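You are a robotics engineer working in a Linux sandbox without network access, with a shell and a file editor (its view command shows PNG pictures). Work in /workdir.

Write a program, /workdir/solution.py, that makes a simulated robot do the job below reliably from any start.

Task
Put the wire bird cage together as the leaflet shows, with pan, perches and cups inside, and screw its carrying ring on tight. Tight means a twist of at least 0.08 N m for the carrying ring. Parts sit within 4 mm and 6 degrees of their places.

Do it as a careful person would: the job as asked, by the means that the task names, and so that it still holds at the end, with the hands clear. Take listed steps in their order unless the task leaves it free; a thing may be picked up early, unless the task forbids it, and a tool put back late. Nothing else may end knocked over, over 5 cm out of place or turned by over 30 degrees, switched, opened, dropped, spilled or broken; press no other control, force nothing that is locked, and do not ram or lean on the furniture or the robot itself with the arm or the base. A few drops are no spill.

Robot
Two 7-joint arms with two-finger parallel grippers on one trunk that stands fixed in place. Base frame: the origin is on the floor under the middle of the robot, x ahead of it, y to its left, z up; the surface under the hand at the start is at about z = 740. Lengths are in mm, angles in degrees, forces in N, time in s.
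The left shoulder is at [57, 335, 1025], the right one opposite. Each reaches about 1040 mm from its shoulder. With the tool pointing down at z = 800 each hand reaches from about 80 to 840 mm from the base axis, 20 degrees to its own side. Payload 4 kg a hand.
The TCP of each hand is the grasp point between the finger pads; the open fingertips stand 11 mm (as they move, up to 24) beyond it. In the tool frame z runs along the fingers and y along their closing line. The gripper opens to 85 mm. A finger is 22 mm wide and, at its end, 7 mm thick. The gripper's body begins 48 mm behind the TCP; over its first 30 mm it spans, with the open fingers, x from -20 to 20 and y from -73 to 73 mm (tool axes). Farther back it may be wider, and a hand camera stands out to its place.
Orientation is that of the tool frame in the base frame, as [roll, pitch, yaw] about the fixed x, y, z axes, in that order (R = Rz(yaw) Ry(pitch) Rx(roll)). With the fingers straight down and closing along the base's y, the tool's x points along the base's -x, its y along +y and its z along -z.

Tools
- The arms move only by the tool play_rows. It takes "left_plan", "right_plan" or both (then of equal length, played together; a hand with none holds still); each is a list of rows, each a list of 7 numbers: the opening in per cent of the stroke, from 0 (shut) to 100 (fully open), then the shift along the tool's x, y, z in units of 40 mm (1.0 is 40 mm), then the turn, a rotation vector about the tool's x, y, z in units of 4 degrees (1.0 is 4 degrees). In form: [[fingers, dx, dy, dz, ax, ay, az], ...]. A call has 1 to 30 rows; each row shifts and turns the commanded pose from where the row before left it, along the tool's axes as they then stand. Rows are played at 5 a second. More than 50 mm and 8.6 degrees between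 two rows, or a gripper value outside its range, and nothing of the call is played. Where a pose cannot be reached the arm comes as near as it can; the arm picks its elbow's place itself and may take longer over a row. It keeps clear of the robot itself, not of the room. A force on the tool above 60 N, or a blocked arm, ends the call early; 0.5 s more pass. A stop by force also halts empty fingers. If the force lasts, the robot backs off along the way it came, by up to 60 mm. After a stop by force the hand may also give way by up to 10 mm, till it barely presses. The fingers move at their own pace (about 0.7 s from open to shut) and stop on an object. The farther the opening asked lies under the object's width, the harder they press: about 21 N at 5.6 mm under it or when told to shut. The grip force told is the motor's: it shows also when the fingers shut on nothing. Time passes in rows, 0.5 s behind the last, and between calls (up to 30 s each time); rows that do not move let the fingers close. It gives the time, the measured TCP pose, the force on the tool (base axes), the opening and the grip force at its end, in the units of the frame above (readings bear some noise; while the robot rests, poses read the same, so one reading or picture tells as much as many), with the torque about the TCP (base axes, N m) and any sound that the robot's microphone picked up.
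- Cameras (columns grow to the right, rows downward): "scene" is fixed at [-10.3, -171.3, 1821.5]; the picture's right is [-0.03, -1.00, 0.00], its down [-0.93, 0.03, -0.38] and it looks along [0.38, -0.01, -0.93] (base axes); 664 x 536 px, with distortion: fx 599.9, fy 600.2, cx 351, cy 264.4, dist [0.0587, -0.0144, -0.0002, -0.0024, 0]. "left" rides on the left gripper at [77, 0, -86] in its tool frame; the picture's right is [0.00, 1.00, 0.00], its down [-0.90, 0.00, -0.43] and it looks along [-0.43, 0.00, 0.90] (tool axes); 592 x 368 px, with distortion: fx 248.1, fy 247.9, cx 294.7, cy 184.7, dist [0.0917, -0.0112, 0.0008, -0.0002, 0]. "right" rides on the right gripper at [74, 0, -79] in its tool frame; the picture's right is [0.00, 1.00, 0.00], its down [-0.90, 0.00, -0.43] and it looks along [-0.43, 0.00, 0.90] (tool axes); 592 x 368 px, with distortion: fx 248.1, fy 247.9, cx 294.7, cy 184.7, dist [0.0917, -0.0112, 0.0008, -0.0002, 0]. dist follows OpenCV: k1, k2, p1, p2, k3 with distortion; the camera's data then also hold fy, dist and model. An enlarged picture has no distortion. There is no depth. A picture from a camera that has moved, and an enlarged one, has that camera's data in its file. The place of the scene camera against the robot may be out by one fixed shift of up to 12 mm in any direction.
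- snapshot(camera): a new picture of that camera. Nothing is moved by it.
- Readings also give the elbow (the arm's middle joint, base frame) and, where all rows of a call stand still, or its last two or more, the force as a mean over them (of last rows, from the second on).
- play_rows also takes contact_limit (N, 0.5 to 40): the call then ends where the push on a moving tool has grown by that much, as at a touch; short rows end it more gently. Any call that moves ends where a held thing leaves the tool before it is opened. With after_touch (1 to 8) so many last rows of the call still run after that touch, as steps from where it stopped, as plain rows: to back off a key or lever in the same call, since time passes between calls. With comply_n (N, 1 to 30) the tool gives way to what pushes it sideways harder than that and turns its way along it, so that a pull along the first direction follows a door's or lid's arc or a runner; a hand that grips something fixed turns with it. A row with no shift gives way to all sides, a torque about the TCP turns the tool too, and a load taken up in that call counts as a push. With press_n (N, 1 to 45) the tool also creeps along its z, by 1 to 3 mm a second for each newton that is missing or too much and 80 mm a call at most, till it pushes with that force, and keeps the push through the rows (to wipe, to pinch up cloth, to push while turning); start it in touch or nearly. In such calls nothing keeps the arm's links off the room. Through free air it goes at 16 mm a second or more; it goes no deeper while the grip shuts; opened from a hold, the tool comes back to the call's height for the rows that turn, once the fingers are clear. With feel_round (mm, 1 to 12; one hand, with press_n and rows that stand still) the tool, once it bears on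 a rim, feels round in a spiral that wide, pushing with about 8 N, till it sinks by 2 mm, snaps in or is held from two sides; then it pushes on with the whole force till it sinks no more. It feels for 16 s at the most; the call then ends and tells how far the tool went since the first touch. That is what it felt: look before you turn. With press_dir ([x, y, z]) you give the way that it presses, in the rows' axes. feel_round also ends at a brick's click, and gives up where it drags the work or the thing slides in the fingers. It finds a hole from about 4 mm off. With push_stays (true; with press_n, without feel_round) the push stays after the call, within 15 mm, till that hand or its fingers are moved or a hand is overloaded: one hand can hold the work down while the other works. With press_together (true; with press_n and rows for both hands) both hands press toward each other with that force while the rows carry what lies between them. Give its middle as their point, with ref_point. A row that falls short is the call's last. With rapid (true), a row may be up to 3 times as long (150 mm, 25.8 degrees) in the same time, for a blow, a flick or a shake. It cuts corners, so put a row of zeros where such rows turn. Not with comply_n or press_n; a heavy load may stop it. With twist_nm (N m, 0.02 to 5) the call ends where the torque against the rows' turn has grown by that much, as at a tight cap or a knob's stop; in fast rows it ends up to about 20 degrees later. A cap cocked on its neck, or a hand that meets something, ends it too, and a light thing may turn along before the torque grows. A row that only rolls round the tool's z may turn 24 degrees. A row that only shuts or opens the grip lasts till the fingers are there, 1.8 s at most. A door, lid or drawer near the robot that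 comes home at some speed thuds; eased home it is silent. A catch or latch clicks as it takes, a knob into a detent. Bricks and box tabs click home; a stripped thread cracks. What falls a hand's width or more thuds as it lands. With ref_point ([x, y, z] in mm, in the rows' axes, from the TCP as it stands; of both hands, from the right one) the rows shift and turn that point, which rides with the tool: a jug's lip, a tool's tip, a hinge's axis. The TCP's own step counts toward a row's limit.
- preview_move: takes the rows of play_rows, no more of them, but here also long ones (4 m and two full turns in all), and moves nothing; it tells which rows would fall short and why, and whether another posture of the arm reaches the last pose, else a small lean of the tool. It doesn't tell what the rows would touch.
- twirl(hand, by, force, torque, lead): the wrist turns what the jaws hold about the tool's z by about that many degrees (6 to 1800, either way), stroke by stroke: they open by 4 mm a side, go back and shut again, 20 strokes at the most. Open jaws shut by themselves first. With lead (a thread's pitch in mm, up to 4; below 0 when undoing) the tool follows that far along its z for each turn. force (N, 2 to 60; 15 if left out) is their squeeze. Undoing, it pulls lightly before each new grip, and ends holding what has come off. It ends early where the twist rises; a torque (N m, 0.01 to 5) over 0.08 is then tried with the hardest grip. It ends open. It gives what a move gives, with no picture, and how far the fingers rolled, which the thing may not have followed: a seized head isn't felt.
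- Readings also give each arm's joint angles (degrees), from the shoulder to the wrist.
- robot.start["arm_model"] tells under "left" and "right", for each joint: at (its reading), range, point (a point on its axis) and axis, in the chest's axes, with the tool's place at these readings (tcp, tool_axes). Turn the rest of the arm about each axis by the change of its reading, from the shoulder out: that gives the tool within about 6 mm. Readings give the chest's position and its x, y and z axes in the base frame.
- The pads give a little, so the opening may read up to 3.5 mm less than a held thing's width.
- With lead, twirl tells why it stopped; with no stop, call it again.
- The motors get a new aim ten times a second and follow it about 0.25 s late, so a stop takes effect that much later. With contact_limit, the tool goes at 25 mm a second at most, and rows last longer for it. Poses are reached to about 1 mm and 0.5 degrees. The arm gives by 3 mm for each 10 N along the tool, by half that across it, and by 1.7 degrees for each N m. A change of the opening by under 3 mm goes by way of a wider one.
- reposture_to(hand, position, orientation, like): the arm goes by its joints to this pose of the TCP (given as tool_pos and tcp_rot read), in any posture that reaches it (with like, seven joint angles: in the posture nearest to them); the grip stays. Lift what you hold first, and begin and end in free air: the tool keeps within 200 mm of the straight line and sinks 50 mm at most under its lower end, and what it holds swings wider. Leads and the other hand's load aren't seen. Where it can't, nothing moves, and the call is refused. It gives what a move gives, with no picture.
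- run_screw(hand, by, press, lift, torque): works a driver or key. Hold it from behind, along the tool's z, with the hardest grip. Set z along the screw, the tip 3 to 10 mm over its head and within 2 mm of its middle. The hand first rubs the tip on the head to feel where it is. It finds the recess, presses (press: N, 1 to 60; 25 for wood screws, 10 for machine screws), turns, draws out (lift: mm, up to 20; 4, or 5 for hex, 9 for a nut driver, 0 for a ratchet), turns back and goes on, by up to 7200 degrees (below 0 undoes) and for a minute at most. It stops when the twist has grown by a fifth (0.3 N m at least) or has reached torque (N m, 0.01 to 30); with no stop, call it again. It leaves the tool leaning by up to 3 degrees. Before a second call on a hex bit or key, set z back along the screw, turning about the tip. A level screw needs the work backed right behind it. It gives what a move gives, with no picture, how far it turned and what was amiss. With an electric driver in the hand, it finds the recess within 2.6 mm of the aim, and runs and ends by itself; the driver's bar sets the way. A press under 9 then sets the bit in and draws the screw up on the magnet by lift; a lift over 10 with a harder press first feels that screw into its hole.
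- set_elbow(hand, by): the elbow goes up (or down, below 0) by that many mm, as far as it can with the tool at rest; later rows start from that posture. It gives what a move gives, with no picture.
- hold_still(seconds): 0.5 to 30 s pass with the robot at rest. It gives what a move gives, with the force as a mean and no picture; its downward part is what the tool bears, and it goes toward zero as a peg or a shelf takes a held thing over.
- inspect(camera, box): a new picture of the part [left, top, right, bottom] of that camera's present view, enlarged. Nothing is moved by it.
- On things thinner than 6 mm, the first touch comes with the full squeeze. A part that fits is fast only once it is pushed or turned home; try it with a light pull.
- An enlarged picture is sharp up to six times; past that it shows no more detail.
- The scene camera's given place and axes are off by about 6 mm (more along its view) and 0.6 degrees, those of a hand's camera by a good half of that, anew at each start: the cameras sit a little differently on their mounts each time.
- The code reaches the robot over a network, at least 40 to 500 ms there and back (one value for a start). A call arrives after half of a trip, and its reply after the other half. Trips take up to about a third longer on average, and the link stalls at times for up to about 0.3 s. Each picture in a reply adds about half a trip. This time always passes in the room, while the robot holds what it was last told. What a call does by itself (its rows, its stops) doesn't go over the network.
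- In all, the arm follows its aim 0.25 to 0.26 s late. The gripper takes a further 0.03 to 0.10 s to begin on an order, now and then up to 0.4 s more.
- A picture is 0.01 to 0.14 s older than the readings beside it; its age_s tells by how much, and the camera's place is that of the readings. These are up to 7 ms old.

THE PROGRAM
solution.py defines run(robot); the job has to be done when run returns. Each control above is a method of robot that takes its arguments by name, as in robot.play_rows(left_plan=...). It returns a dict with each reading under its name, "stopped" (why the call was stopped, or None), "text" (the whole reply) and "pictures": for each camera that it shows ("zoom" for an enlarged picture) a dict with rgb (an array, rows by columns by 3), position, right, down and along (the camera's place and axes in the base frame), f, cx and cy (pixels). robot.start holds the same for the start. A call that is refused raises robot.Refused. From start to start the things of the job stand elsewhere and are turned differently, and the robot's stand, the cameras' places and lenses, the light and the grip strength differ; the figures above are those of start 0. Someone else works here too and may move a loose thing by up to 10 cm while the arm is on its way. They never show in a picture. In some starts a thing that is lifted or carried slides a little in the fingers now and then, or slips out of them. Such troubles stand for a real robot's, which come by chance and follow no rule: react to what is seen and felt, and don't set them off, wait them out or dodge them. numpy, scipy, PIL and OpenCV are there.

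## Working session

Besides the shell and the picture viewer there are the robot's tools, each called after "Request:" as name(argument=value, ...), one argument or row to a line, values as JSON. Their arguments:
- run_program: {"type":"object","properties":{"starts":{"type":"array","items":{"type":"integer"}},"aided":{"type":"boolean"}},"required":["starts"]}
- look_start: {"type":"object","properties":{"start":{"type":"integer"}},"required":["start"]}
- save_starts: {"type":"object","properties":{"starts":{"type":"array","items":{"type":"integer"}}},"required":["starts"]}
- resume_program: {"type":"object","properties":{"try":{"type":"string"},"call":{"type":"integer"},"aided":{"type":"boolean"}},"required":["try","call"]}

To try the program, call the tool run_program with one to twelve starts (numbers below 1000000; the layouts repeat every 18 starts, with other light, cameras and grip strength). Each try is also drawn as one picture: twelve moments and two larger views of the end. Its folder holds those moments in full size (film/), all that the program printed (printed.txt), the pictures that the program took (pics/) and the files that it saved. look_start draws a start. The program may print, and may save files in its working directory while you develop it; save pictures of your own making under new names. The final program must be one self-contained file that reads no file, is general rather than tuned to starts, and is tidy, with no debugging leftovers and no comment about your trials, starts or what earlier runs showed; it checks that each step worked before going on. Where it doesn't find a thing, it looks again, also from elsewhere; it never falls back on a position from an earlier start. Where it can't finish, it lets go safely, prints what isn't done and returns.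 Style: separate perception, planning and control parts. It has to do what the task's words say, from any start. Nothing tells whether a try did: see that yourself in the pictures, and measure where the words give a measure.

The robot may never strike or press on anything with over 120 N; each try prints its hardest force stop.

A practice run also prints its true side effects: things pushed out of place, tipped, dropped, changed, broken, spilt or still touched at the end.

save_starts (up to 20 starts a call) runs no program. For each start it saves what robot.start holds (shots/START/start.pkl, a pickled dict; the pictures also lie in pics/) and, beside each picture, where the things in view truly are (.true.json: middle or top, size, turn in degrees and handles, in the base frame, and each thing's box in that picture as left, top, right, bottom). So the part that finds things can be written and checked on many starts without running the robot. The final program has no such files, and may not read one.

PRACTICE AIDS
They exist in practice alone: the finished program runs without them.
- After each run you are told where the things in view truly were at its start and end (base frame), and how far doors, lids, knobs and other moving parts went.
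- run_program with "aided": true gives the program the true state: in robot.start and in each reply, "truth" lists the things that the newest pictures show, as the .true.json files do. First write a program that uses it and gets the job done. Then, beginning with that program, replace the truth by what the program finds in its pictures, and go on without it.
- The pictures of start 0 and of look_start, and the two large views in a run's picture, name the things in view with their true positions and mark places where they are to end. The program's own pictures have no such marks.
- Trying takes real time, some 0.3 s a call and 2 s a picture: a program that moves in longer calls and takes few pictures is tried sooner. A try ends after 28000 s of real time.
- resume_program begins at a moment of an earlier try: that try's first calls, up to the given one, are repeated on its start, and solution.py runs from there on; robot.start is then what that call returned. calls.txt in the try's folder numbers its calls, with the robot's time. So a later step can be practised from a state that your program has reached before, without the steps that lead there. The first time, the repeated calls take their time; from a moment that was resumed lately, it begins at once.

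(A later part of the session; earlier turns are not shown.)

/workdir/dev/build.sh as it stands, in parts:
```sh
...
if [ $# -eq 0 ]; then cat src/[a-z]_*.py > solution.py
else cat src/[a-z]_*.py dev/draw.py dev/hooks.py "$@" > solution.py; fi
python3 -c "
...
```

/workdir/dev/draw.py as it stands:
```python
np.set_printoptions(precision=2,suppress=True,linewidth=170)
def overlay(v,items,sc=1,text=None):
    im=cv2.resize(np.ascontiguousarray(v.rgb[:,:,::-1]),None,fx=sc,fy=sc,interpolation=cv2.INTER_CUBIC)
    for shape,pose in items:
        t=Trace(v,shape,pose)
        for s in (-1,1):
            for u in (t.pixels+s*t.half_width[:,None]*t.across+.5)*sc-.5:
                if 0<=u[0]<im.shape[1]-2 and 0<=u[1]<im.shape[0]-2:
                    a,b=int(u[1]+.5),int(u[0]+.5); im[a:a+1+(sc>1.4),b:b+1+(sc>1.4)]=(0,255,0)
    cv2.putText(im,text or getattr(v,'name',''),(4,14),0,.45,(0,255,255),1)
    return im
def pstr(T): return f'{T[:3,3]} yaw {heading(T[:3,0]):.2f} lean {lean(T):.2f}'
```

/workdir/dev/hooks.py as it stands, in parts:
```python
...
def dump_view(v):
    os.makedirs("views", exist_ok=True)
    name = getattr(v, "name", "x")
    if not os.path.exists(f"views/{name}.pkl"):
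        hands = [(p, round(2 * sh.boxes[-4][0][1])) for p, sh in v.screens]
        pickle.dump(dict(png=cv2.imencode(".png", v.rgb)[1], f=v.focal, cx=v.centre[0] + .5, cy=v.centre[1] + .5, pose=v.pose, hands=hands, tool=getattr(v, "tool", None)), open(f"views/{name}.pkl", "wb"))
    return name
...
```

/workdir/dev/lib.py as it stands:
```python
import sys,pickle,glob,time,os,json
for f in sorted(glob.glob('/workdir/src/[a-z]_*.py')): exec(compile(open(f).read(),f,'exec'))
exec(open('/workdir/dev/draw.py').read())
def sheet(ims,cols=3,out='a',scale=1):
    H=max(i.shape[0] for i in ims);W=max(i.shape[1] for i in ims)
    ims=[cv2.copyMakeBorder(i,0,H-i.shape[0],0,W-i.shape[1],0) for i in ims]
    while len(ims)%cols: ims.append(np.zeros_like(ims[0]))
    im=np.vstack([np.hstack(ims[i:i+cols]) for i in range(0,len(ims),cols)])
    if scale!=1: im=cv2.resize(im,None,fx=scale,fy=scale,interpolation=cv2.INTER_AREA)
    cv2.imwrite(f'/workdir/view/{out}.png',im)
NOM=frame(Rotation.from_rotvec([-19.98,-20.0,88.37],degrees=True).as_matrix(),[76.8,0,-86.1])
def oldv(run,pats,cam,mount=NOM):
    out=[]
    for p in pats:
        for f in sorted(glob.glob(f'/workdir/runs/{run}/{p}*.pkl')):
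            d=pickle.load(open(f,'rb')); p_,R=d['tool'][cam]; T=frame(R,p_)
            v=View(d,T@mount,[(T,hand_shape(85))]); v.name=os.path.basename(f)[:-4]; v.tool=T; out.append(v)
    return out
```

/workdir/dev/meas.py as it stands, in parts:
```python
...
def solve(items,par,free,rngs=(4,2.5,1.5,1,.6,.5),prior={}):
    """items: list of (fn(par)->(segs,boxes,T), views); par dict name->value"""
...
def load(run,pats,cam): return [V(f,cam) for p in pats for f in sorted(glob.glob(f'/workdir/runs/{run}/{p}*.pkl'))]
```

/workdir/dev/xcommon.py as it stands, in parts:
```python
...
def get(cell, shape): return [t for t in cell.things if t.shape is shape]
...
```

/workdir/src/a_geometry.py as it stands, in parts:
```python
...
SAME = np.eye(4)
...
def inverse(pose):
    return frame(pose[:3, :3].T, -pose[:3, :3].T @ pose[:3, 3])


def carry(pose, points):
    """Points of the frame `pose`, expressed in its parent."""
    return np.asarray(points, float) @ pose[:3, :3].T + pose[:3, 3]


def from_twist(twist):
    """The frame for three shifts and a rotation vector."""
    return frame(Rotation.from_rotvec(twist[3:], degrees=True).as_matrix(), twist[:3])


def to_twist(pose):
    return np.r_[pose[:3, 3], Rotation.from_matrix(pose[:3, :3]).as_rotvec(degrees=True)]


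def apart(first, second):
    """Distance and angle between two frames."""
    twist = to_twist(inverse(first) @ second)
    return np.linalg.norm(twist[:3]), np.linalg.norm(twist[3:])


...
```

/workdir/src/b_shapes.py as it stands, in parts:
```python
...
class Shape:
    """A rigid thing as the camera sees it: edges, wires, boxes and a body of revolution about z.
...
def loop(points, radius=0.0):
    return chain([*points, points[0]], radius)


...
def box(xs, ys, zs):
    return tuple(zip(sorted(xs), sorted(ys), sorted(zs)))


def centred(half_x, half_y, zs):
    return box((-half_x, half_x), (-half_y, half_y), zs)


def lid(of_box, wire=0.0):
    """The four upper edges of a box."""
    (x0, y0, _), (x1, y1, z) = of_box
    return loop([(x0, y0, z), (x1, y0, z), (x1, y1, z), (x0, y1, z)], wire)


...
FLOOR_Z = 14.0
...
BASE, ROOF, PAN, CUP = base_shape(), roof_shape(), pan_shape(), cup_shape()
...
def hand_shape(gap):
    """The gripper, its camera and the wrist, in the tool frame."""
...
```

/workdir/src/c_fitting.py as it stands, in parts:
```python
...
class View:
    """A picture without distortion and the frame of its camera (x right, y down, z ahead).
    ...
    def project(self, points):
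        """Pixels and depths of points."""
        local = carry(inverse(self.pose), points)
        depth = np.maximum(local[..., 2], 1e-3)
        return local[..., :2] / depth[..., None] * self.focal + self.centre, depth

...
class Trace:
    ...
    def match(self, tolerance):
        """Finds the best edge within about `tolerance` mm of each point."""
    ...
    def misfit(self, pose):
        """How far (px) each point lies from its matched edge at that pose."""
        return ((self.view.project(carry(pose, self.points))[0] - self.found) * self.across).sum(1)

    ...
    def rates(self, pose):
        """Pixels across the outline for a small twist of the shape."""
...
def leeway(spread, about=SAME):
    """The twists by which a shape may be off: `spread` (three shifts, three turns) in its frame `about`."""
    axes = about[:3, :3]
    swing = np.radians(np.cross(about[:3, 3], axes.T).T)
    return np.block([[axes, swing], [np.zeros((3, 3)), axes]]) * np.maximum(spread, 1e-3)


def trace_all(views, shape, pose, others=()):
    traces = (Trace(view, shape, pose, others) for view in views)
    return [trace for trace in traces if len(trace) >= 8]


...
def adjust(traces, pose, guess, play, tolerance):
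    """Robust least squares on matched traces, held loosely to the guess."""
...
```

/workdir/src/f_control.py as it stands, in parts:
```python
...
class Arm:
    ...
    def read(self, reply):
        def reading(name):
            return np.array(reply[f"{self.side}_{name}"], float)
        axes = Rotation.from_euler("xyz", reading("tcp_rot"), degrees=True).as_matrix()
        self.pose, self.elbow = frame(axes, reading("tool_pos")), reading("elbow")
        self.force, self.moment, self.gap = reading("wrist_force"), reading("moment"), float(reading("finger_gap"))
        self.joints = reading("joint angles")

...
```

View /workdir/view/a.png

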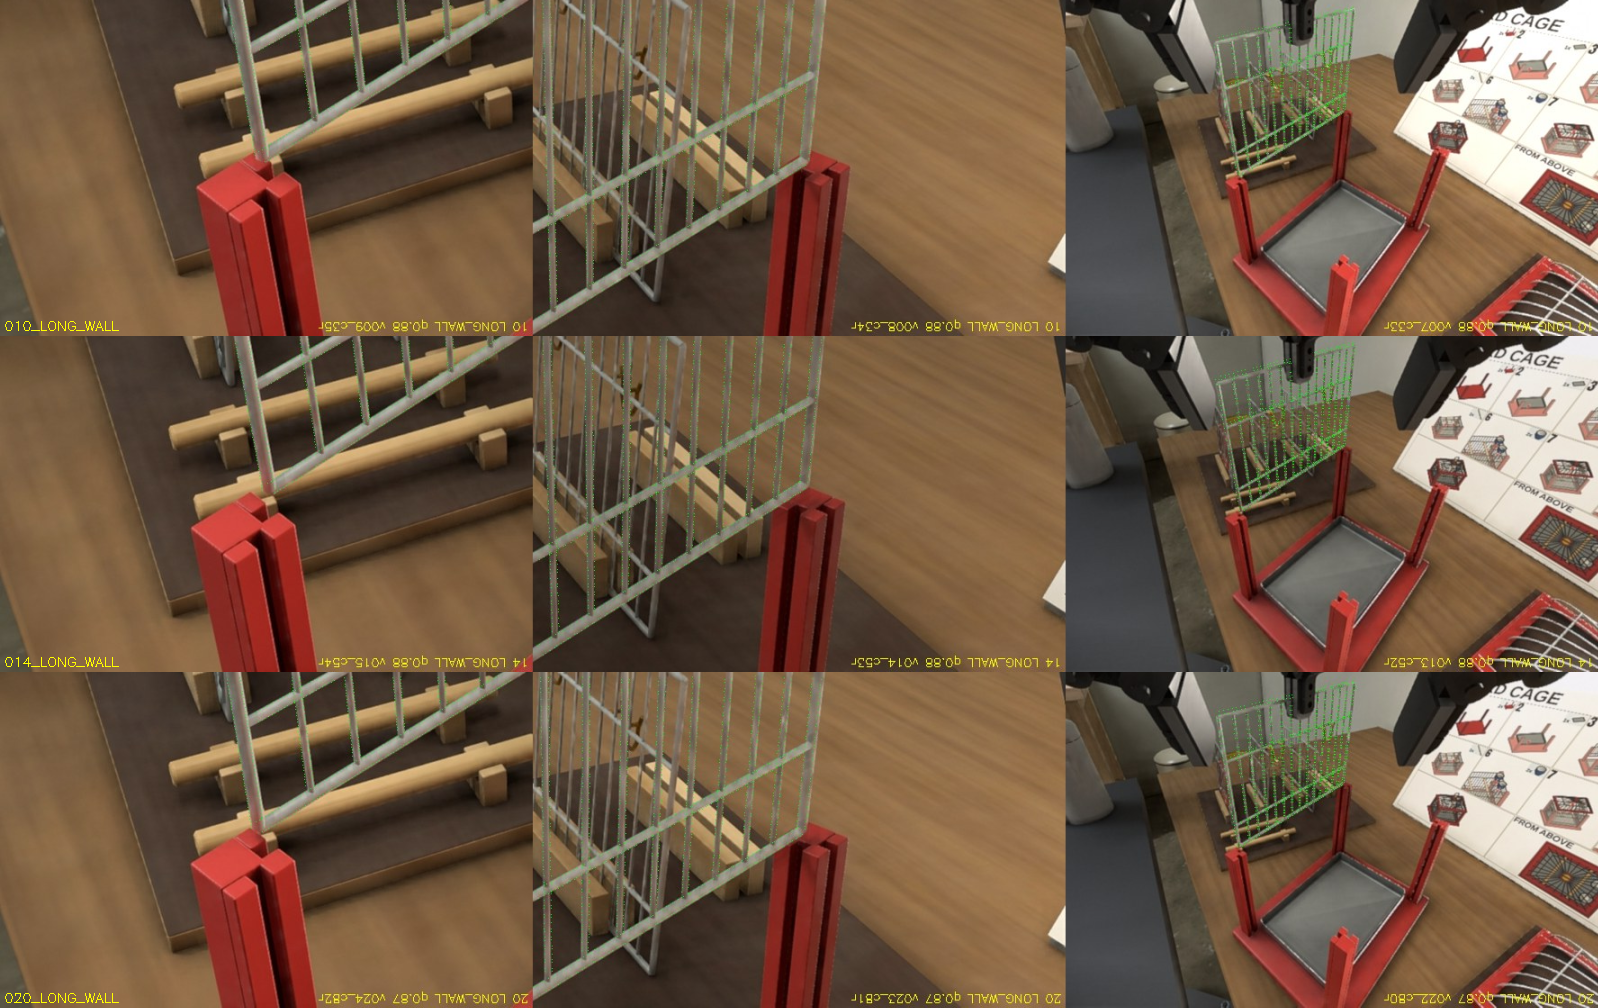

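```bash
cd /workdir/dev; cat >> lib.py <<'PYEOF'
def load_view(run,name):
    d=pickle.load(open(glob.glob(f'/workdir/runs/{run}*/views/{name}.pkl')[0],'rb'))
    v=View(dict(rgb=cv2.imdecode(d['png'],1),f=d['f'],cx=d['cx'],cy=d['cy']),d['pose'],[(p,hand_shape(g)) for p,g in d['hands']]); v.name=name; v.tool=d['tool']; return v
def load_fit(run,n):
    d=pickle.load(open(glob.glob(f'/workdir/runs/{run}*/fits/{n:03d}.pkl')[0],'rb'))
    d['views']=[load_view(run,v) for v in d['views']]; d['name']=d['shape']; d['shape']=globals()[d['shape']]
    d['others']=[(p,globals()[k]) for p,k in d['others'] if k in globals()]; return d
PYEOF
cat > m15.py <<'PYEOF'
from lib import *
def converge(views,shape,pose,others,n=8,tol=.5):
    play=leeway((20,20,20,10,10,10))
    for i in range(n):
        tr=trace_all(views,shape,pose,others)
        for t in tr: t.match(tol)
        pose=adjust(tr,pose,pose,play,tol)
    return pose,tr
run=sys.argv[1]
for n in map(int,sys.argv[2:]):
    d=load_fit(run,n); v=d['views'][0]
    holder=[p for p,s in v.screens if apart(p,v.tool)[0]>50][0]
    p,tr=converge(d['views'],d['shape'],d['pose'],d['others'])
    ref=holder if d['name']!='BASE' else SAME
    print(n,d['name'],'was',carry(inverse(ref),d['pose'][:3,3]),'now',carry(inverse(ref),p[:3,3]),'d',to_twist(inverse(d['pose'])@p),'rms',[round(float(np.median(abs(t.misfit(p)[t.trust>0]/t.scale[t.trust>0]))),3) for t in tr])
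    for vs in ([v],d['views'][1:]):
        if vs and len(d['views'])>1:
            q,_=converge(vs,d['shape'],p,d['others']); print('      sub',len(vs),to_twist(inverse(p)@q))
PYEOF
python3 m15.py 015_start7 8 10 12 14 16 18 20 9 11 13 15 17
```

```text
8 LONG_WALL was [ -1.88   0.55 142.12] now [ -1.52  -0.2  141.55] d [ 0.37  0.74  0.57  0.62 -0.23  0.  ] rms [0.253]
10 LONG_WALL was [  0.1   -2.07 140.53] now [  0.81  -2.8  139.79] d [ 0.72  0.73  0.73  0.14 -0.12  0.2 ] rms [0.373, 0.117, 0.053]
      sub 1 [-3.5  -3.54 -2.64 -0.61  0.55 -0.88]
      sub 2 [ 0.02  0.03  0.01  0.02 -0.01  0.  ]
12 LONG_WALL was [  0.65  -2.69 139.7 ] now [  0.82  -2.85 139.53] d [ 0.17  0.17  0.17  0.04 -0.03  0.05] rms [0.321, 0.115, 0.051]
      sub 1 [-3.26 -3.32 -2.76 -0.59  0.45 -0.74]
      sub 2 [ 0.01  0.02  0.01  0.02  0.   -0.  ]
14 LONG_WALL was [ -0.37  -2.44 138.95] now [ -0.36  -2.48 138.91] d [0.01 0.04 0.04 0.09 0.01 0.01] rms [0.323, 0.126, 0.056]
      sub 1 [-3.4  -3.38 -3.48 -0.58  0.42 -0.8 ]
      sub 2 [0.04 0.07 0.08 0.06 0.   0.01]
16 LONG_WALL was [ -1.51  -2.66 139.26] now [ -1.65  -2.55 139.37] d [-0.14 -0.12 -0.12  0.02  0.05 -0.04] rms [0.31, 0.117, 0.054]
      sub 1 [-3.21 -3.42 -2.98 -0.61  0.42 -0.74]
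      sub 2 [-0.01  0.02  0.01  0.03  0.01 -0.01]
18 LONG_WALL was [ -0.7   -2.54 139.35] now [ -0.67  -2.58 139.3 ] d [ 0.02  0.04  0.05  0.04  0.01 -0.  ] rms [0.301, 0.134, 0.05]
      sub 1 [-3.61 -3.52 -2.94 -0.61  0.48 -0.88]
      sub 2 [-0.    0.01 -0.01  0.05  0.    0.  ]
20 LONG_WALL was [  0.25  -2.68 139.72] now [  0.15  -2.6  139.8 ] d [-0.11 -0.07 -0.07  0.07  0.04 -0.03] rms [0.429, 0.134, 0.05]
      sub 1 [-3.83 -3.35 -2.53 -0.62  0.52 -0.75]
      sub 2 [-0.08 -0.05 -0.07  0.07  0.01 -0.01]
9 BASE was [ 380.06 -168.47  739.77] now [ 379.95 -168.65  739.83] d [ 0.16  0.14  0.06  0.09 -0.1   0.  ] rms [0.36]
11 BASE was [ 380.07 -168.93  740.43] now [ 379.96 -169.12  740.54] d [ 0.16  0.15  0.11  0.   -0.04  0.02] rms [0.481, 0.238, 0.169]
      sub 1 [-0.07 -0.14 -0.26  0.15  0.04 -0.05]
      sub 2 [ 1.31  1.37  1.66 -0.02 -0.23  0.35]
13 BASE was [ 380.03 -168.94  740.42] now [ 379.9  -169.03  740.33] d [ 0.16  0.04 -0.09 -0.01 -0.06  0.  ] rms [0.447, 0.247, 0.162]
      sub 1 [-0.14 -0.09 -0.04  0.14  0.11 -0.04]
      sub 2 [ 1.14  1.17  1.48 -0.04 -0.19  0.32]
15 BASE was [ 379.93 -168.97  740.48] now [ 379.83 -169.09  740.53] d [ 0.13  0.08  0.05 -0.01 -0.03  0.02] rms [0.459, 0.238, 0.157]
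      sub 1 [-0.14 -0.12 -0.13  0.15  0.08 -0.05]
      sub 2 [ 1.89  2.44  2.22  0.27 -0.39  0.46]
17 BASE was [ 379.93 -169.04  740.58] now [ 379.9  -169.11  740.66] d [ 0.05  0.06  0.07 -0.01 -0.    0.01] rms [0.495, 0.239, 0.151]
      sub 1 [-0.07 -0.17 -0.31  0.16  0.04 -0.09]
      sub 2 [ 1.34  1.41  1.69 -0.02 -0.23  0.36]
```

```bash
cd /workdir; ls runs/015_start7/pics | head -30 | tr '\n' ' '; for f in $(ls runs/015_start7/pics/*.json | sed -n 8,14p); do echo $f; cat $f | tr -d ' \n' | cut -c1-600; echo; done
```

```text
000_left.json 000_left.png 000_right.json 000_right.png 000_scene.json 000_scene.png 001_zoom.json 001_zoom.png 002_zoom.json 002_zoom.png 006_zoom.json 006_zoom.png 017_zoom.json 017_zoom.png 026_zoom.json 026_zoom.png 029_zoom.json 029_zoom.png 040_zoom.json 040_zoom.png 043_zoom.json 043_zoom.png 044_zoom.json 044_zoom.png 045_zoom.json 045_zoom.png 050_zoom.json 050_zoom.png 051_zoom.json 051_zoom.png runs/015_start7/pics/026_zoom.json
{"position":[561.6,24.2,1080.8],"right":[0.7431,-0.6692,0.0011],"down":[-0.3856,-0.4267,0.818],"along":[-0.5469,-0.6084,-0.5752],"f":403.5,"cx":274.5,"cy":288.3,"age_s":0.021}

runs/015_start7/pics/029_zoom.json
{"position":[575.9,75.5,1038.1],"right":[-0.9939,0.0862,0.0682],"down":[0.1073,0.8962,0.4304],"along":[-0.024,0.4351,-0.9],"f":313.6,"cx":301.8,"cy":224.1,"age_s":0.041}

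runs/015_start7/pics/040_zoom.json
{"position":[222.2,-344.7,1095.7],"right":[-0.8664,0.4992,0.0033],"down":[0.2898,0.4975,0.8177],"along":[0.4065,0.7094,-0.5757],"f":291.8,"cx":324.5,"cy":208.3,"age_s":0.03}

runs/015_start7/pics/043_zoom.json
{"position":[222.4,-344.8,1095.7],"right":[-0.8668,0.4986,0.0035],"down":[0.2895,0.4976,0.8177],"along":[0.4059,0.7098,-0.5757],"f":306.2,"cx":331.9,"cy":218.5,"age_s":0.055}

runs/015_start7/pics/044_zoom.json
{"position":[222.3,-344.8,1095.7],"right":[-0.8668,0.4985,0.0035],"down":[0.2895,0.4976,0.8177],"along":[0.4059,0.7098,-0.5757],"f":1499.4,"cx":529.8,"cy":43.2,"age_s":0.027}

runs/015_start7/pics/045_zoom.json
{"position":[222.4,-344.8,1095.7],"right":[-0.8668,0.4985,0.0035],"down":[0.2895,0.4976,0.8176],"along":[0.4059,0.7098,-0.5757],"f":1506.5,"cx":-32.2,"cy":399.2,"age_s":0.046}

runs/015_start7/pics/050_zoom.json
{"position":[222.3,-344.8,1095.7],"right":[-0.8668,0.4985,0.0035],"down":[0.2895,0.4976,0.8177],"along":[0.4059,0.7098,-0.5757],"f":305.3,"cx":332.3,"cy":217.9,"age_s":0.052}
```

```bash
cd /workdir/dev; cat > m16.py <<'PYEOF'
from lib import *
run=sys.argv[1]
def K(v): return np.array([[v.focal,0,v.centre[0]],[0,v.focal,v.centre[1]],[0,0,1]])
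for n in map(int,sys.argv[2:]):
    d=load_fit(run,n); w=d['views'][0]
    for z in d['views'][1:]:
        H=K(z)@np.linalg.inv(K(w))
        a=cv2.warpPerspective(cv2.cvtColor(w.rgb,cv2.COLOR_RGB2GRAY).astype(np.float32),H,tuple(map(int,z.size)),flags=cv2.INTER_CUBIC)
        b=cv2.GaussianBlur(cv2.cvtColor(z.rgb,cv2.COLOR_RGB2GRAY).astype(np.float32),(0,0),.5*z.focal/w.focal)
        M=np.eye(2,3,dtype=np.float32)
        cc,M=cv2.findTransformECC(b,a,M,cv2.MOTION_AFFINE,(3,100,1e-6),None,5)
        c=np.r_[z.size/2,1]
        print(n,z.name,'f',round(w.focal),round(z.focal),'c',z.centre,'cc',round(cc,3),'shift zoom px',M@c-c[:2],'mrad',(M@c-c[:2])/z.focal*1000,'scale',np.round(np.diag(M[:,:2]),4).tolist())
PYEOF
python3 m16.py 015_start7 10 14 20;python3 m16.py 015_start12 10 21 28
```

```text
10 v008_c34r f 306 1499 c [529.3  42.7] cc 0.971 shift zoom px [1.17 0.25] mrad [0.78 0.16] scale [1.0008000135421753, 1.0032999515533447]
10 v009_c35r f 306 1506 c [-32.7 398.7] cc 0.982 shift zoom px [0.61 1.06] mrad [0.4 0.7] scale [1.001099944114685, 0.9973000288009644]
14 v014_c53r f 305 1499 c [535.3  42.7] cc 0.972 shift zoom px [ 0.64 -1.26] mrad [ 0.43 -0.84] scale [0.9986000061035156, 1.0091999769210815]
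14 v015_c54r f 305 1506 c [-26.7 392.6] cc 0.978 shift zoom px [0.2  0.78] mrad [0.14 0.52] scale [1.0039000511169434, 0.9894999861717224]
20 v023_c81r f 305 1515 c [534.8  41.1] cc 0.968 shift zoom px [ 1.05 -0.37] mrad [ 0.7  -0.24] scale [0.998199999332428, 0.9987999796867371]
20 v024_c82r f 305 1506 c [-26.7 392.6] cc 0.975 shift zoom px [-0.44  1.03] mrad [-0.29  0.68] scale [1.0, 1.0017999410629272]
10 v008_c32r f 306 1497 c [573.4  58.1] cc 0.968 shift zoom px [0.4  0.11] mrad [0.27 0.07] scale [0.9997000098228455, 1.0020999908447266]
10 v009_c33r f 306 1499 c [-54.4 358.7] cc 0.963 shift zoom px [-0.26  0.77] mrad [-0.17  0.51] scale [1.0013999938964844, 1.0058000087738037]
21 v020_c67r f 367 1499 c [-72.3 370.8] cc 0.974 shift zoom px [-0.28  0.01] mrad [-0.19  0.01] scale [1.000499963760376, 1.0008000135421753]
21 v021_c68r f 367 1502 c [559.4  60.8] cc 0.979 shift zoom px [ 0.12 -0.37] mrad [ 0.08 -0.25] scale [0.9991000294685364, 1.0018999576568604]
28 v026_c88r f 296 1495 c [469.1  79.4] cc 0.981 shift zoom px [ 0.29 -0.57] mrad [ 0.19 -0.38] scale [0.9991999864578247, 0.9983999729156494]
28 v027_c89r f 296 1501 c [ 39.7 331.8] cc 0.988 shift zoom px [-0.11 -0.79] mrad [-0.07 -0.53] scale [0.9994999766349792, 0.9936000108718872]
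```

```bash
cd /workdir/dev; cat > m17.py <<'PYEOF'
from lib import *
exec(open('m15.py').read().split('run=sys')[0])
d=load_fit('015_start7',14); b=load_fit('015_start7',15)
p,_=converge(d['views'][1:],d['shape'],d['pose'],d['others']); q,_=converge(b['views'][1:],BASE,b['pose'],b['others'])
w=d['views'][0]
im=overlay(w,[(d['shape'],p),(BASE,q)],sc=5)
raw=cv2.resize(w.rgb[:,:,::-1],None,fx=5,fy=5,interpolation=cv2.INTER_CUBIC)
px=w.project(carry(p,d['shape'].corners))[0]*5
x0,y0=np.maximum(px.min(0).astype(int)-40,0); x1,y1=px.max(0).astype(int)+40
cv2.imwrite('../view/a.png',np.hstack([im[y0:y1,x0:x1][::-1,::-1],raw[y0:y1,x0:x1][::-1,::-1]]))
PYEOF
python3 m17.py
```

```text
(no output)
```

View /workdir/view/a.png

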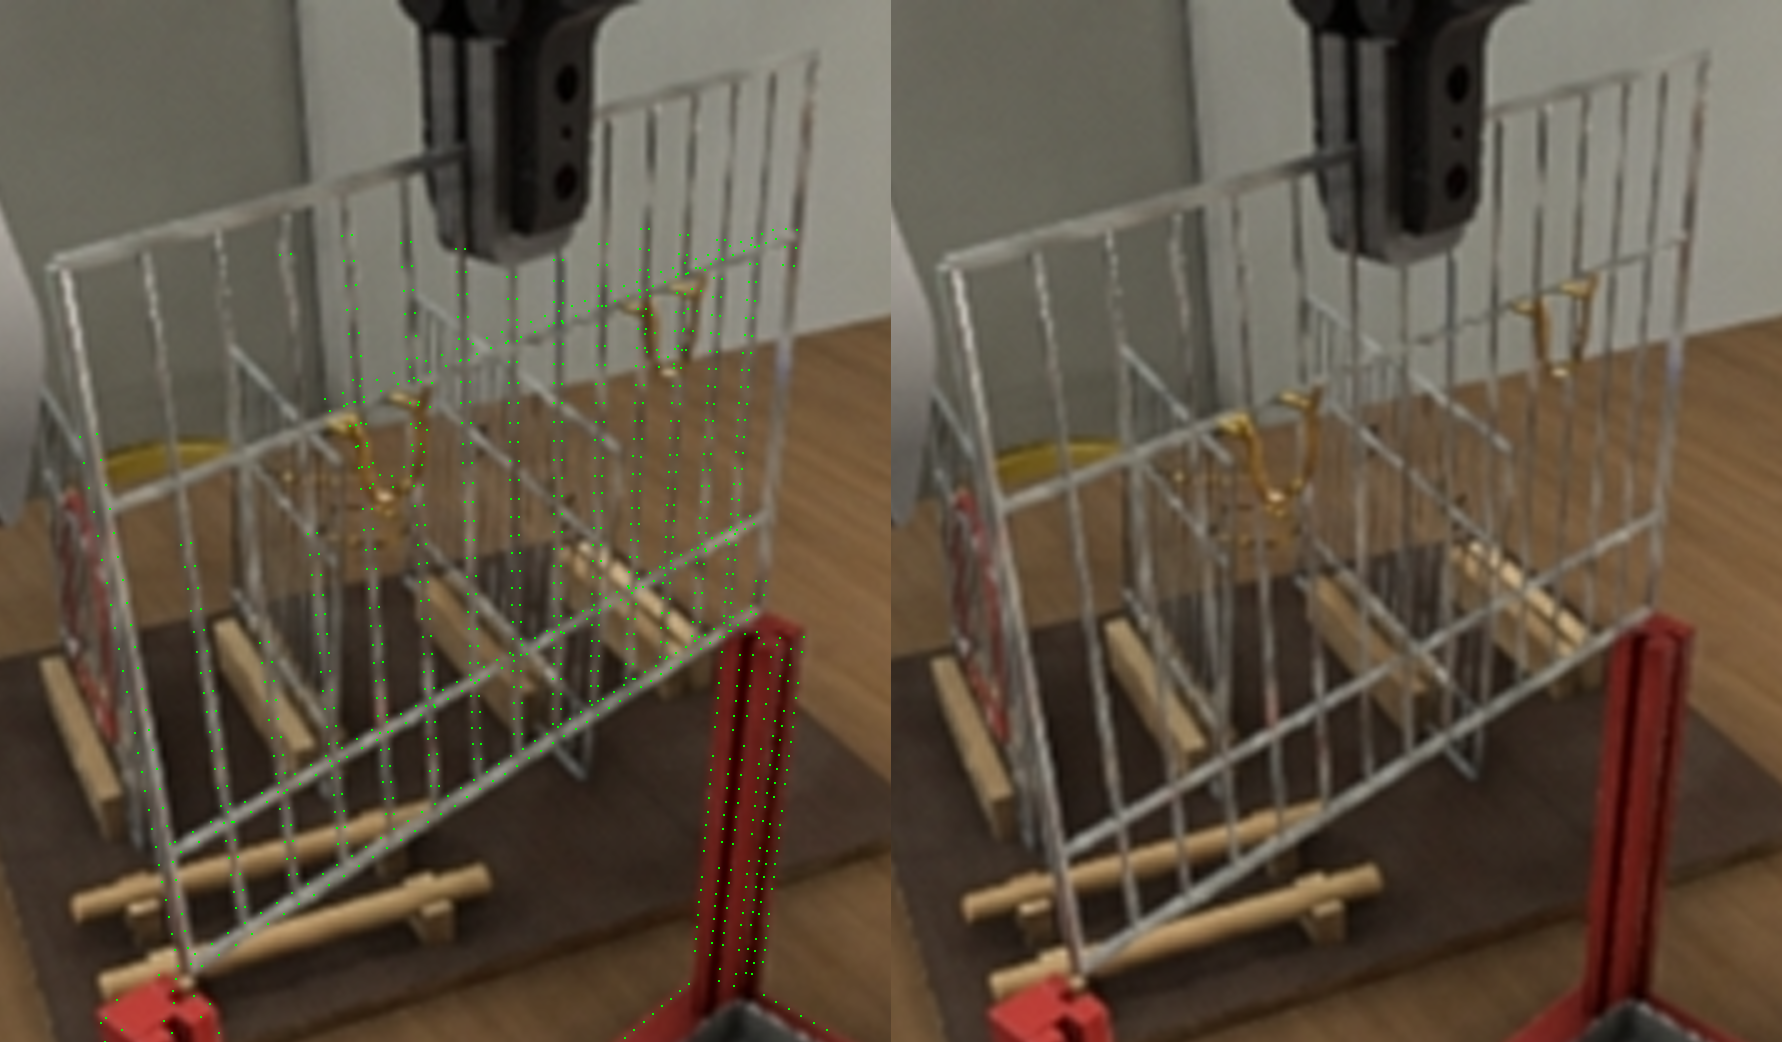

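```bash
cd /workdir/dev; python3 - <<'PYEOF'
s=open('hooks.py').read()
s=s.replace("hands = [(p, round(2 * sh.boxes[-4][0][1])) for p, sh in v.screens]","hands = [(p, [g for g in range(90) if hand_shape(g) is sh][0]) for p, sh in v.screens]")
open('hooks.py','w').write(s)
s=open('lib.py').read()
s=s.replace("hand_shape(g)) for p,g","hand_shape({41:85,0:2}.get(g,g) if run.startswith('015') else g)) for p,g")
open('lib.py','w').write(s)
PYEOF
python3 m15.py 015_start7 10 14 20 15; python3 - <<'PYEOF'
import json,glob
S={}
for s in range(18):
    for f in glob.glob(f'/workdir/shots/{s}/pics/*.true.json'):
        for t in json.load(open(f))['things']: S.setdefault(t['name'],set()).add(tuple(t['size']))
for k,v in S.items(): print(k,v)
PYEOF
cat meas.py
```

```text
10 LONG_WALL was [  0.1   -2.07 140.53] now [  0.84  -2.82 139.76] d [ 0.75  0.75  0.75  0.1  -0.12  0.19] rms [0.386, 0.12, 0.057]
      sub 1 [-3.74 -3.89 -2.86 -0.72  0.55 -0.87]
      sub 2 [-0.02  0.   -0.02  0.04  0.   -0.  ]
14 LONG_WALL was [ -0.37  -2.44 138.95] now [ -0.35  -2.49 138.9 ] d [ 0.02  0.04  0.05  0.03  0.02 -0.01] rms [0.331, 0.132, 0.058]
      sub 1 [-3.83 -3.87 -3.84 -0.75  0.55 -0.91]
      sub 2 [ 0.    0.05  0.05  0.11 -0.    0.01]
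20 LONG_WALL was [  0.25  -2.68 139.72] now [  0.19  -2.63 139.76] d [-0.06 -0.05 -0.04  0.    0.03 -0.02] rms [0.493, 0.146, 0.053]
      sub 1 [-4.18 -3.63 -2.71 -0.7   0.64 -0.84]
      sub 2 [-0.18 -0.12 -0.15  0.13  0.03 -0.03]
15 BASE was [ 379.93 -168.97  740.48] now [ 379.86 -169.07  740.58] d [ 0.1   0.08  0.09 -0.02 -0.01  0.02] rms [0.464, 0.225, 0.154]
      sub 1 [-0.04 -0.11 -0.16  0.16  0.03 -0.06]
      sub 2 [ 2.5   3.77  2.95  0.66 -0.56  0.58]
cage base {(236.0, 176.0, 156.0)}
tin pan {(181.0, 121.0, 18.0)}
cage roof {(222.0, 162.0, 85.0)}
long cage wall {(192.0, 11.0, 140.0)}
ringed cage wall {(132.0, 42.0, 140.0)}
cage door wall {(132.0, 4.0, 140.0)}
wooden perch {(10.0, 134.0, 10.0)}
blue feed cup {(37.0, 37.0, 32.0)}
leaflet {(420.0, 193.0, 265.0)}
parts board {(280.0, 330.0, 31.0), (290.0, 330.0, 9.0)}
carrying ring {(37.0, 24.0, 49.0)}
"dev only: measure shape parameters from stored pictures"
import sys,pickle,glob; sys.path.insert(0,'/workdir/src')
from a_geometry import *
from scipy.optimize import least_squares
np.set_printoptions(precision=2,suppress=True,linewidth=170)
class V:
    def __init__(s,f,cam):
        p=pickle.load(open(f,'rb')); s.name=f.split('/')[-1][:-4]; s.cam=cam; s.p=p
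        s.f,s.cx,s.cy=p['f'],p['cx'],p['cy']; im=p['rgb']
        if 'dist' in p:
            K=np.array([[p['f'],0,p['cx']],[0,p['fy'],p['cy']],[0,0,1]]);K2=K.copy();K2[1,1]=p['f']
            im=cv2.undistort(im,K,np.array(p['dist']),None,K2)
        s.rgb=im; s.im=cv2.GaussianBlur(im.astype(np.float32),(0,0),0.8)
        U,_,W=np.linalg.svd(np.array([p['right'],p['down'],p['along']]).T); s.T=frame(U@W,p['position'])
    def proj(s,P,m,off=0):
        q=carry(inverse(s.T@from_twist(m)),P); return q[:,:2]/q[:,2:]*s.f+[s.cx+off,s.cy+off],q[:,2]
def hidden(P,eye,boxes):
    d=eye-P; P=P+unit(d)*0.3; h=np.zeros(len(P),bool); d=np.where(abs(d)<1e-9,1e-9,d)
    for lo,hi in boxes:
        a=(np.array(lo)+.15-P)/d;b=(np.array(hi)-.15-P)/d
        t0=np.minimum(a,b).max(1);t1=np.maximum(a,b).min(1); h|=(t1>np.maximum(t0,0))&(t0<1)
    return h
def associate(v,segs,boxes,T,m,off,rng,step=2.):
    "segs: (n,7) a,b,r -> seg index, fraction, measured uv"
    idx=[];fr=[]
    for i,sg in enumerate(segs):
        n=max(1,int(np.linalg.norm(sg[3:6]-sg[:3])/step)); idx+=[i]*n; fr+=list((np.arange(n)+.5)/n)
    idx=np.array(idx);fr=np.array(fr); A=segs[idx,:3];B=segs[idx,3:6];P=A+(B-A)*fr[:,None]
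    eye=carry(inverse(T),(v.T@from_twist(m))[:3,3])
    uv,z=v.proj(carry(T,P),m,off); uv2,_=v.proj(carry(T,P+unit(B-A)*.5),m,off); H,W=v.im.shape[:2]
    ok=(z>10)&(uv[:,0]>4)&(uv[:,0]<W-4)&(uv[:,1]>4)&(uv[:,1]<H-4)&~hidden(P,eye,boxes)&(np.linalg.norm(uv2-uv,axis=1)>.15*v.f/z)
    idx,fr,uv,uv2,z=idx[ok],fr[ok],uv[ok],uv2[ok],z[ok]
    if not len(idx): return idx,fr,uv,uv
    t=unit(uv2-uv);n=t[:,::-1]*[1,-1]; sc=v.f/z; rho=segs[idx,6]*sc
    S=np.linspace(-1,1,41)[None]*np.maximum(rng*sc,1.5)[:,None]
    def g(S):
        def I(S):
            o=0
            for l in(-1.5,0,1.5):
                q=(uv[:,None]+S[...,None]*n[:,None]+l*t[:,None]).astype(np.float32); o=o+cv2.remap(v.im,q[...,0],q[...,1],cv2.INTER_LINEAR,borderMode=cv2.BORDER_REPLICATE)
            return o/3
        return np.linalg.norm(I(S+.7)-I(S-.7),axis=-1)
    r=np.sqrt(g(S-rho[:,None])*g(S+rho[:,None])); k=r.argmax(1); j=np.arange(len(k))
    ok=(k>0)&(k<40)&(r[j,k]>8); k=np.clip(k,1,39); a,b,c=r[j,k-1],r[j,k],r[j,k+1]
    s=S[j,k]+(S[:,1]-S[:,0])*np.clip(.5*(a-c)/(a-2*b+c-1e-9),-.5,.5)
    return idx[ok],fr[ok],(uv+s[:,None]*n)[ok],n[ok]
def draw(v,segs,boxes,T,m,off=0,sc=1):
    im=cv2.resize(v.rgb[:,:,::-1],None,fx=sc,fy=sc,interpolation=cv2.INTER_CUBIC); eye=carry(inverse(T),(v.T@from_twist(m))[:3,3])
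    for sg in segs:
        n=max(2,int(np.linalg.norm(sg[3:6]-sg[:3])/1.0)); P=sg[:3]+(sg[3:6]-sg[:3])*np.linspace(0,1,n)[:,None]
        P=P[~hidden(P,eye,boxes)]
        if len(P):
            uv,z=v.proj(carry(T,P),m,off)
            for u in ((uv[z>10]+.5)*sc-.5):
                if 0<=u[0]<im.shape[1]-1 and 0<=u[1]<im.shape[0]-1: im[int(u[1]+.5),int(u[0]+.5)]=(0,255,0)
    return im
def solve(items,par,free,rngs=(4,2.5,1.5,1,.6,.5),prior={}):
    """items: list of (fn(par)->(segs,boxes,T), views); par dict name->value"""
    def mount(p,c): return np.array([p[c+str(i)] for i in range(6)])
    for rng in rngs:
        obs=[]
        for k,(fn,views) in enumerate(items):
            segs,boxes,T=fn(par)
            for v in views: obs.append((k,v,*associate(v,segs,boxes,T,mount(par,v.cam),par['off'],rng)))
        obs=[o for o in obs if len(o[2])]
        def res(x,split=False):
            p=dict(par,**dict(zip(free,x))); M=[fn(p) for fn,_ in items]; out=[]
            for k,v,idx,fr,uv,n in obs:
                segs,_,T=M[k]; P=segs[idx,:3]+(segs[idx,3:6]-segs[idx,:3])*fr[:,None]
                q,z=v.proj(carry(T,P),mount(p,v.cam),p['off']); out.append(((q-uv)*n).sum(1)*z/v.f)
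            if split: return out
            return np.concatenate(out+[[(p[k]-m)/s*.2 for k,(m,s) in prior.items() if k in free]])
        x=np.array([par[k] for k in free],float); npri=sum(k in free for k in prior)
        r0=res(x); J=np.array([(res(x+1e-3*e)-r0)/1e-3 for e in np.eye(len(x))]).T; d=np.zeros(len(x))
        for it in range(15):
            e=r0+J@d; w=1/(1+(e/(rng/4))**2)
            if npri: w[-npri:]=1
            d=-np.linalg.solve(J.T@(J*w[:,None])+1e-6*np.eye(len(x)),J.T@(w*r0))
        x=x+d; par=dict(par,**dict(zip(free,x)))
    for o,e in zip(obs,res(x,True)): print(f'{o[1].name[:3]}:{np.median(abs(e)):.2f}',end=' ')
    print({k:round(float(par[k]),2) for k in free})
    return par
def loop(pts,r=0,closed=True):
    pts=np.array(pts,float); n=len(pts); return [np.r_[pts[i],pts[(i+1)%n],r] for i in range(n if closed else n-1)]
def mounts(): return {c+str(i):0. for c in('left','right') for i in range(6)}|{'off':0.}
def load(run,pats,cam): return [V(f,cam) for p in pats for f in sorted(glob.glob(f'/workdir/runs/{run}/{p}*.pkl'))]
```

```bash
cd /workdir/dev; ls ../runs/009*/ ../runs/014*/fits | head -80 | tr '\n' ' '; cat > ba.py <<'PYEOF'
"dev only: bundle adjustment of shape parameters over stored fits"
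from lib import *
def all_fits(name,runs,minq=.7):
    out=[]
    for run in runs:
        for f in sorted(glob.glob(f'/workdir/runs/{run}*/fits/*_{name}.jpg')):
            d=load_fit(run,int(os.path.basename(f)[:3]))
            if d['q']>minq: d['tag']=run+':'+os.path.basename(f)[:3]; out.append(d)
    return out
def attach(shape,t):
    L=shape.lines; a=L[:,:3]; s=L[:,3:6]-a
    fr=np.clip(((t.points[:,None]-a)*s).sum(-1)/(s*s).sum(-1),0,1); dist=np.linalg.norm(a+fr[...,None]*s-t.points[:,None],axis=-1)
    i=dist.argmin(1); r=np.arange(len(i)); return i,fr[r,i],dist[r,i]<.01
def bundle(make,par,free,fits,tols=(1.2,.8,.6,.5,.5,.4,.4),minscale=1.3,prior=None):
    for tol in tols:
        shape=make(**par); D=[(make(**dict(par,**{k:par[k]+.01})).lines-shape.lines)/.01 for k in free]
        n=len(free); blocks=[]
        for d in fits:
            tr=trace_all(d['views'],shape,d['pose'],d['others']); A=[];B=[];e=[];w=[];ln=[]
            for t in tr:
                t.match(tol); i,fr,ok=attach(shape,t); R=t.rates(d['pose'])
                b=np.array([(R[:,:3]*(x[i,:3]*(1-fr[:,None])+x[i,3:6]*fr[:,None])).sum(1) for x in D]).T.reshape(len(t),n)
                A.append(R);B.append(b);e.append(t.misfit(d['pose']));w.append(t.trust*ok*(t.scale>minscale)/(0.25+(0.1*t.scale)**2)); ln.append(np.c_[i,t.scale])
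            blocks.append([np.concatenate(x) for x in (A,B,e,w,ln)]+[np.zeros(6)])
        dp=np.zeros(n)
        for it in range(6):
            N=np.eye(n)*1e-2; g=np.zeros(n); keep=[]
            for b in blocks:
                A,B,e,w,ln,dx=b; r=e+A@dx+B@dp; ww=w/(1+(r/np.maximum(.4*tol*ln[:,1],.4))**2)
                Hi=np.linalg.inv(A.T@(A*ww[:,None])+np.eye(6)*.05); C=A.T@(B*ww[:,None]); ga=A.T@(ww*e)
                N+=B.T@(B*ww[:,None])-C.T@Hi@C; g+=B.T@(ww*e)-C.T@Hi@ga; keep.append((Hi,C,ga))
            dp=-np.linalg.solve(N,g)
            for b,(Hi,C,ga) in zip(blocks,keep): b[5]=-Hi@(ga+C@dp)
        for d,b in zip(fits,blocks): d['pose']=d['pose']@from_twist(b[5]); d['res']=(b[2]+b[0]@b[5]+b[1]@dp,b[3],b[4])
        par=dict(par,**{k:par[k]+x for k,x in zip(free,dp)})
        r=np.concatenate([(d['res'][0]/d['res'][2][:,1])[d['res'][1]>0] for d in fits])
        print(tol,'med',round(float(np.median(abs(r))),3),{k:round(float(par[k]),2) for k in free},flush=True)
    print('sigma',dict(zip(free,np.round(np.sqrt(np.diag(np.linalg.inv(N))),3).tolist())))
    return par
PYEOF
cat > m18.py <<'PYEOF'
from ba import *
def make(hw,top,bot,pitch,r1,r2,yr,yb,yt,bars):
    lines=[(-hw,0,3,-hw,0,top-2,1.25),(hw,0,3,hw,0,top-2,1.25),(2-hw,yt,top,hw-2,yt,top,1.25),(2-hw,yt,bot,hw-2,yt,bot,1.25)]
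    lines += [(x, yb, 4, x, yb, top - 3, 0.85) for x in pitch * np.arange(-bars, bars + 1)]
    lines += [(3 - hw, yr, z, hw - 3, yr, z, 1.05) for z in (r1,r2)]
    return Shape(lines)
runs=['014','015_start7','015_start12']
F=all_fits('LONG_WALL',runs); print(len(F))
par=bundle(make,dict(hw=94.75,top=138.6,bot=1.3,pitch=13.43,r1=28.9,r2=99.8,yr=0,yb=0,yt=0,bars=6),['top','pitch','r1','r2','yr','yb'],F,minscale=.9)
PYEOF
python3 m18.py
```

```text
../runs/009_start16/: calls.txt film film.png fits log.txt pics printed.txt s_pan.pkl s_wall2.pkl solution.py views  ../runs/014_start12/fits: 000.pkl 000_PADS.jpg 001.pkl 001_PADS.jpg 002.pkl 002_PAN.jpg 003.pkl 003_PAN.jpg 004.pkl 004_PAN.jpg 005.pkl 005_BASE.jpg 006.pkl 006_BASE.jpg 007.pkl 007_PAN.jpg 008.pkl 008_BASE.jpg 009.pkl 009_LONG_WALL.jpg 010.pkl 010_LONG_WALL.jpg 011.pkl 011_LONG_WALL.jpg 012.pkl 012_BASE.jpg 013.pkl 013_LONG_WALL.jpg 014.pkl 014_BASE.jpg 015.pkl 015_LONG_WALL.jpg 016.pkl 016_BASE.jpg 017.pkl 017_BASE.jpg 018.pkl 018_LONG_WALL.jpg 019.pkl 019_BASE.jpg 020.pkl 020_LONG_WALL.jpg 021.pkl 021_LONG_WALL.jpg 022.pkl 022_LONG_WALL.jpg 023.pkl 023_BASE.jpg 024.pkl 024_LONG_WALL.jpg 025.pkl 025_BASE.jpg 026.pkl 026_BASE.jpg 027.pkl 027_LONG_WALL.jpg 028.pkl 028_BASE.jpg 029.pkl 029_DOOR_WALL.jpg 030.pkl 030_DOOR_WALL.jpg 031.pkl 031_DOOR_WALL.jpg 032.pkl 032_DOOR_WALL.jpg 29
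1.2 med 0.088 {'top': 139.16, 'pitch': 13.4, 'r1': 29.99, 'r2': 100.39, 'yr': 0.07, 'yb': 0.14}
0.8 med 0.086 {'top': 139.19, 'pitch': 13.4, 'r1': 30.03, 'r2': 100.43, 'yr': 0.06, 'yb': 0.18}
0.6 med 0.081 {'top': 139.27, 'pitch': 13.41, 'r1': 30.05, 'r2': 100.49, 'yr': 0.06, 'yb': 0.14}
0.5 med 0.077 {'top': 139.32, 'pitch': 13.42, 'r1': 30.05, 'r2': 100.51, 'yr': 0.04, 'yb': 0.07}
0.5 med 0.077 {'top': 139.32, 'pitch': 13.42, 'r1': 30.05, 'r2': 100.52, 'yr': 0.04, 'yb': 0.06}
0.4 med 0.077 {'top': 139.34, 'pitch': 13.42, 'r1': 30.06, 'r2': 100.53, 'yr': 0.04, 'yb': 0.07}
0.4 med 0.077 {'top': 139.34, 'pitch': 13.42, 'r1': 30.06, 'r2': 100.53, 'yr': 0.04, 'yb': 0.07}
sigma {'top': 0.054, 'pitch': 0.001, 'r1': 0.016, 'r2': 0.044, 'yr': 0.012, 'yb': 0.012}
```

```bash
cd /workdir/dev; cat > m19.py <<'PYEOF'
from ba import *
def make(wx,wy,px,py,pz,top,inner,bottom,slot,outer,vi,vo,vs):
    plate = centred(px, py, (0, pz)); lines, boxes = lid(plate), [plate]
    def sec(inner,outer,slot): return np.array([(outer, outer), (inner, outer), (inner, slot), (bottom, slot), (bottom, -slot),
                        (inner, -slot), (inner, inner), (-slot, inner), (-slot, bottom), (slot, bottom),
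                        (slot, inner), (outer, inner)])
    section=sec(inner,outer,slot); vert=sec(inner+vi,outer+vo,slot+vs)
    blocks = np.array([(bottom, outer, bottom, outer), (inner, bottom, slot, outer), (slot, outer, inner, bottom),(inner, -slot, inner, -slot)])
    for sides in itertools.product((-1, 1), repeat=2):
        corners = (section + (wx,wy)) * sides
        lines += loop([(x, y, top) for x, y in corners])
        lines += [(x, y, FLOOR_Z + 20, x, y, top - 2, 0) for x, y in ((vert+(wx,wy))*sides)[[0, 1, 2, 5, 6, 7, 10, 11]]]
        boxes += [box((b[:2] + wx) * sides[0], (b[2:] + wy) * sides[1],(FLOOR_Z, top)) for b in blocks]
    return Shape(lines, boxes)
runs=['014','015_start7','015_start12']
F=all_fits('BASE',runs); print(len(F))
P=dict(wx=100.5,wy=70.5,px=117.6,py=87.6,pz=13.6,top=156,inner=-7.7,bottom=-3.3,slot=2.05,outer=7.8,vi=0,vo=0,vs=0)
par=bundle(make,P,['wy','px','py','pz','inner','bottom','slot','outer'],F,minscale=.6,tols=(.8,.6,.5,.4,.4))
par=bundle(make,par,['wy','px','py','pz','inner','bottom','slot','outer','vi','vo','vs'],F,minscale=.6,tols=(.5,.4,.4))
d=[d for d in F if len(d['views'])==3]
sheet([overlay(v,[(make(**par),x['pose'])],sc=1.5)[::-1,::-1] for x in (d[0],d[5],d[-1]) for v in x['views'][1:]],cols=2)
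PYEOF
python3 m19.py
```

```text
34
0.8 med 0.149 {'wy': 70.33, 'px': 117.74, 'py': 87.8, 'pz': 12.7, 'inner': -7.93, 'bottom': -3.45, 'slot': 2.13, 'outer': 7.94}
0.6 med 0.144 {'wy': 70.31, 'px': 117.7, 'py': 87.89, 'pz': 12.53, 'inner': -7.94, 'bottom': -3.45, 'slot': 2.13, 'outer': 7.94}
0.5 med 0.145 {'wy': 70.31, 'px': 117.67, 'py': 87.97, 'pz': 12.39, 'inner': -7.95, 'bottom': -3.46, 'slot': 2.13, 'outer': 7.94}
0.4 med 0.146 {'wy': 70.32, 'px': 117.58, 'py': 88.07, 'pz': 12.18, 'inner': -7.95, 'bottom': -3.46, 'slot': 2.13, 'outer': 7.94}
0.4 med 0.143 {'wy': 70.31, 'px': 117.37, 'py': 88.18, 'pz': 11.93, 'inner': -7.95, 'bottom': -3.46, 'slot': 2.13, 'outer': 7.94}
sigma {'wy': 0.01, 'px': 0.027, 'py': 0.025, 'pz': 0.05, 'inner': 0.004, 'bottom': 0.017, 'slot': 0.004, 'outer': 0.005}
0.5 med 0.144 {'wy': 70.31, 'px': 117.28, 'py': 88.19, 'pz': 11.86, 'inner': -7.91, 'bottom': -3.45, 'slot': 2.07, 'outer': 7.99, 'vi': -0.04, 'vo': -0.05, 'vs': 0.07}
0.4 med 0.141 {'wy': 70.32, 'px': 117.24, 'py': 88.18, 'pz': 11.8, 'inner': -7.92, 'bottom': -3.46, 'slot': 2.07, 'outer': 8.0, 'vi': -0.03, 'vo': -0.07, 'vs': 0.07}
0.4 med 0.14 {'wy': 70.32, 'px': 117.22, 'py': 88.18, 'pz': 11.78, 'inner': -7.92, 'bottom': -3.46, 'slot': 2.06, 'outer': 8.0, 'vi': -0.03, 'vo': -0.07, 'vs': 0.07}
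sigma {'wy': 0.01, 'px': 0.025, 'py': 0.024, 'pz': 0.05, 'inner': 0.012, 'bottom': 0.017, 'slot': 0.012, 'outer': 0.011, 'vi': 0.012, 'vo': 0.011, 'vs': 0.012}
```

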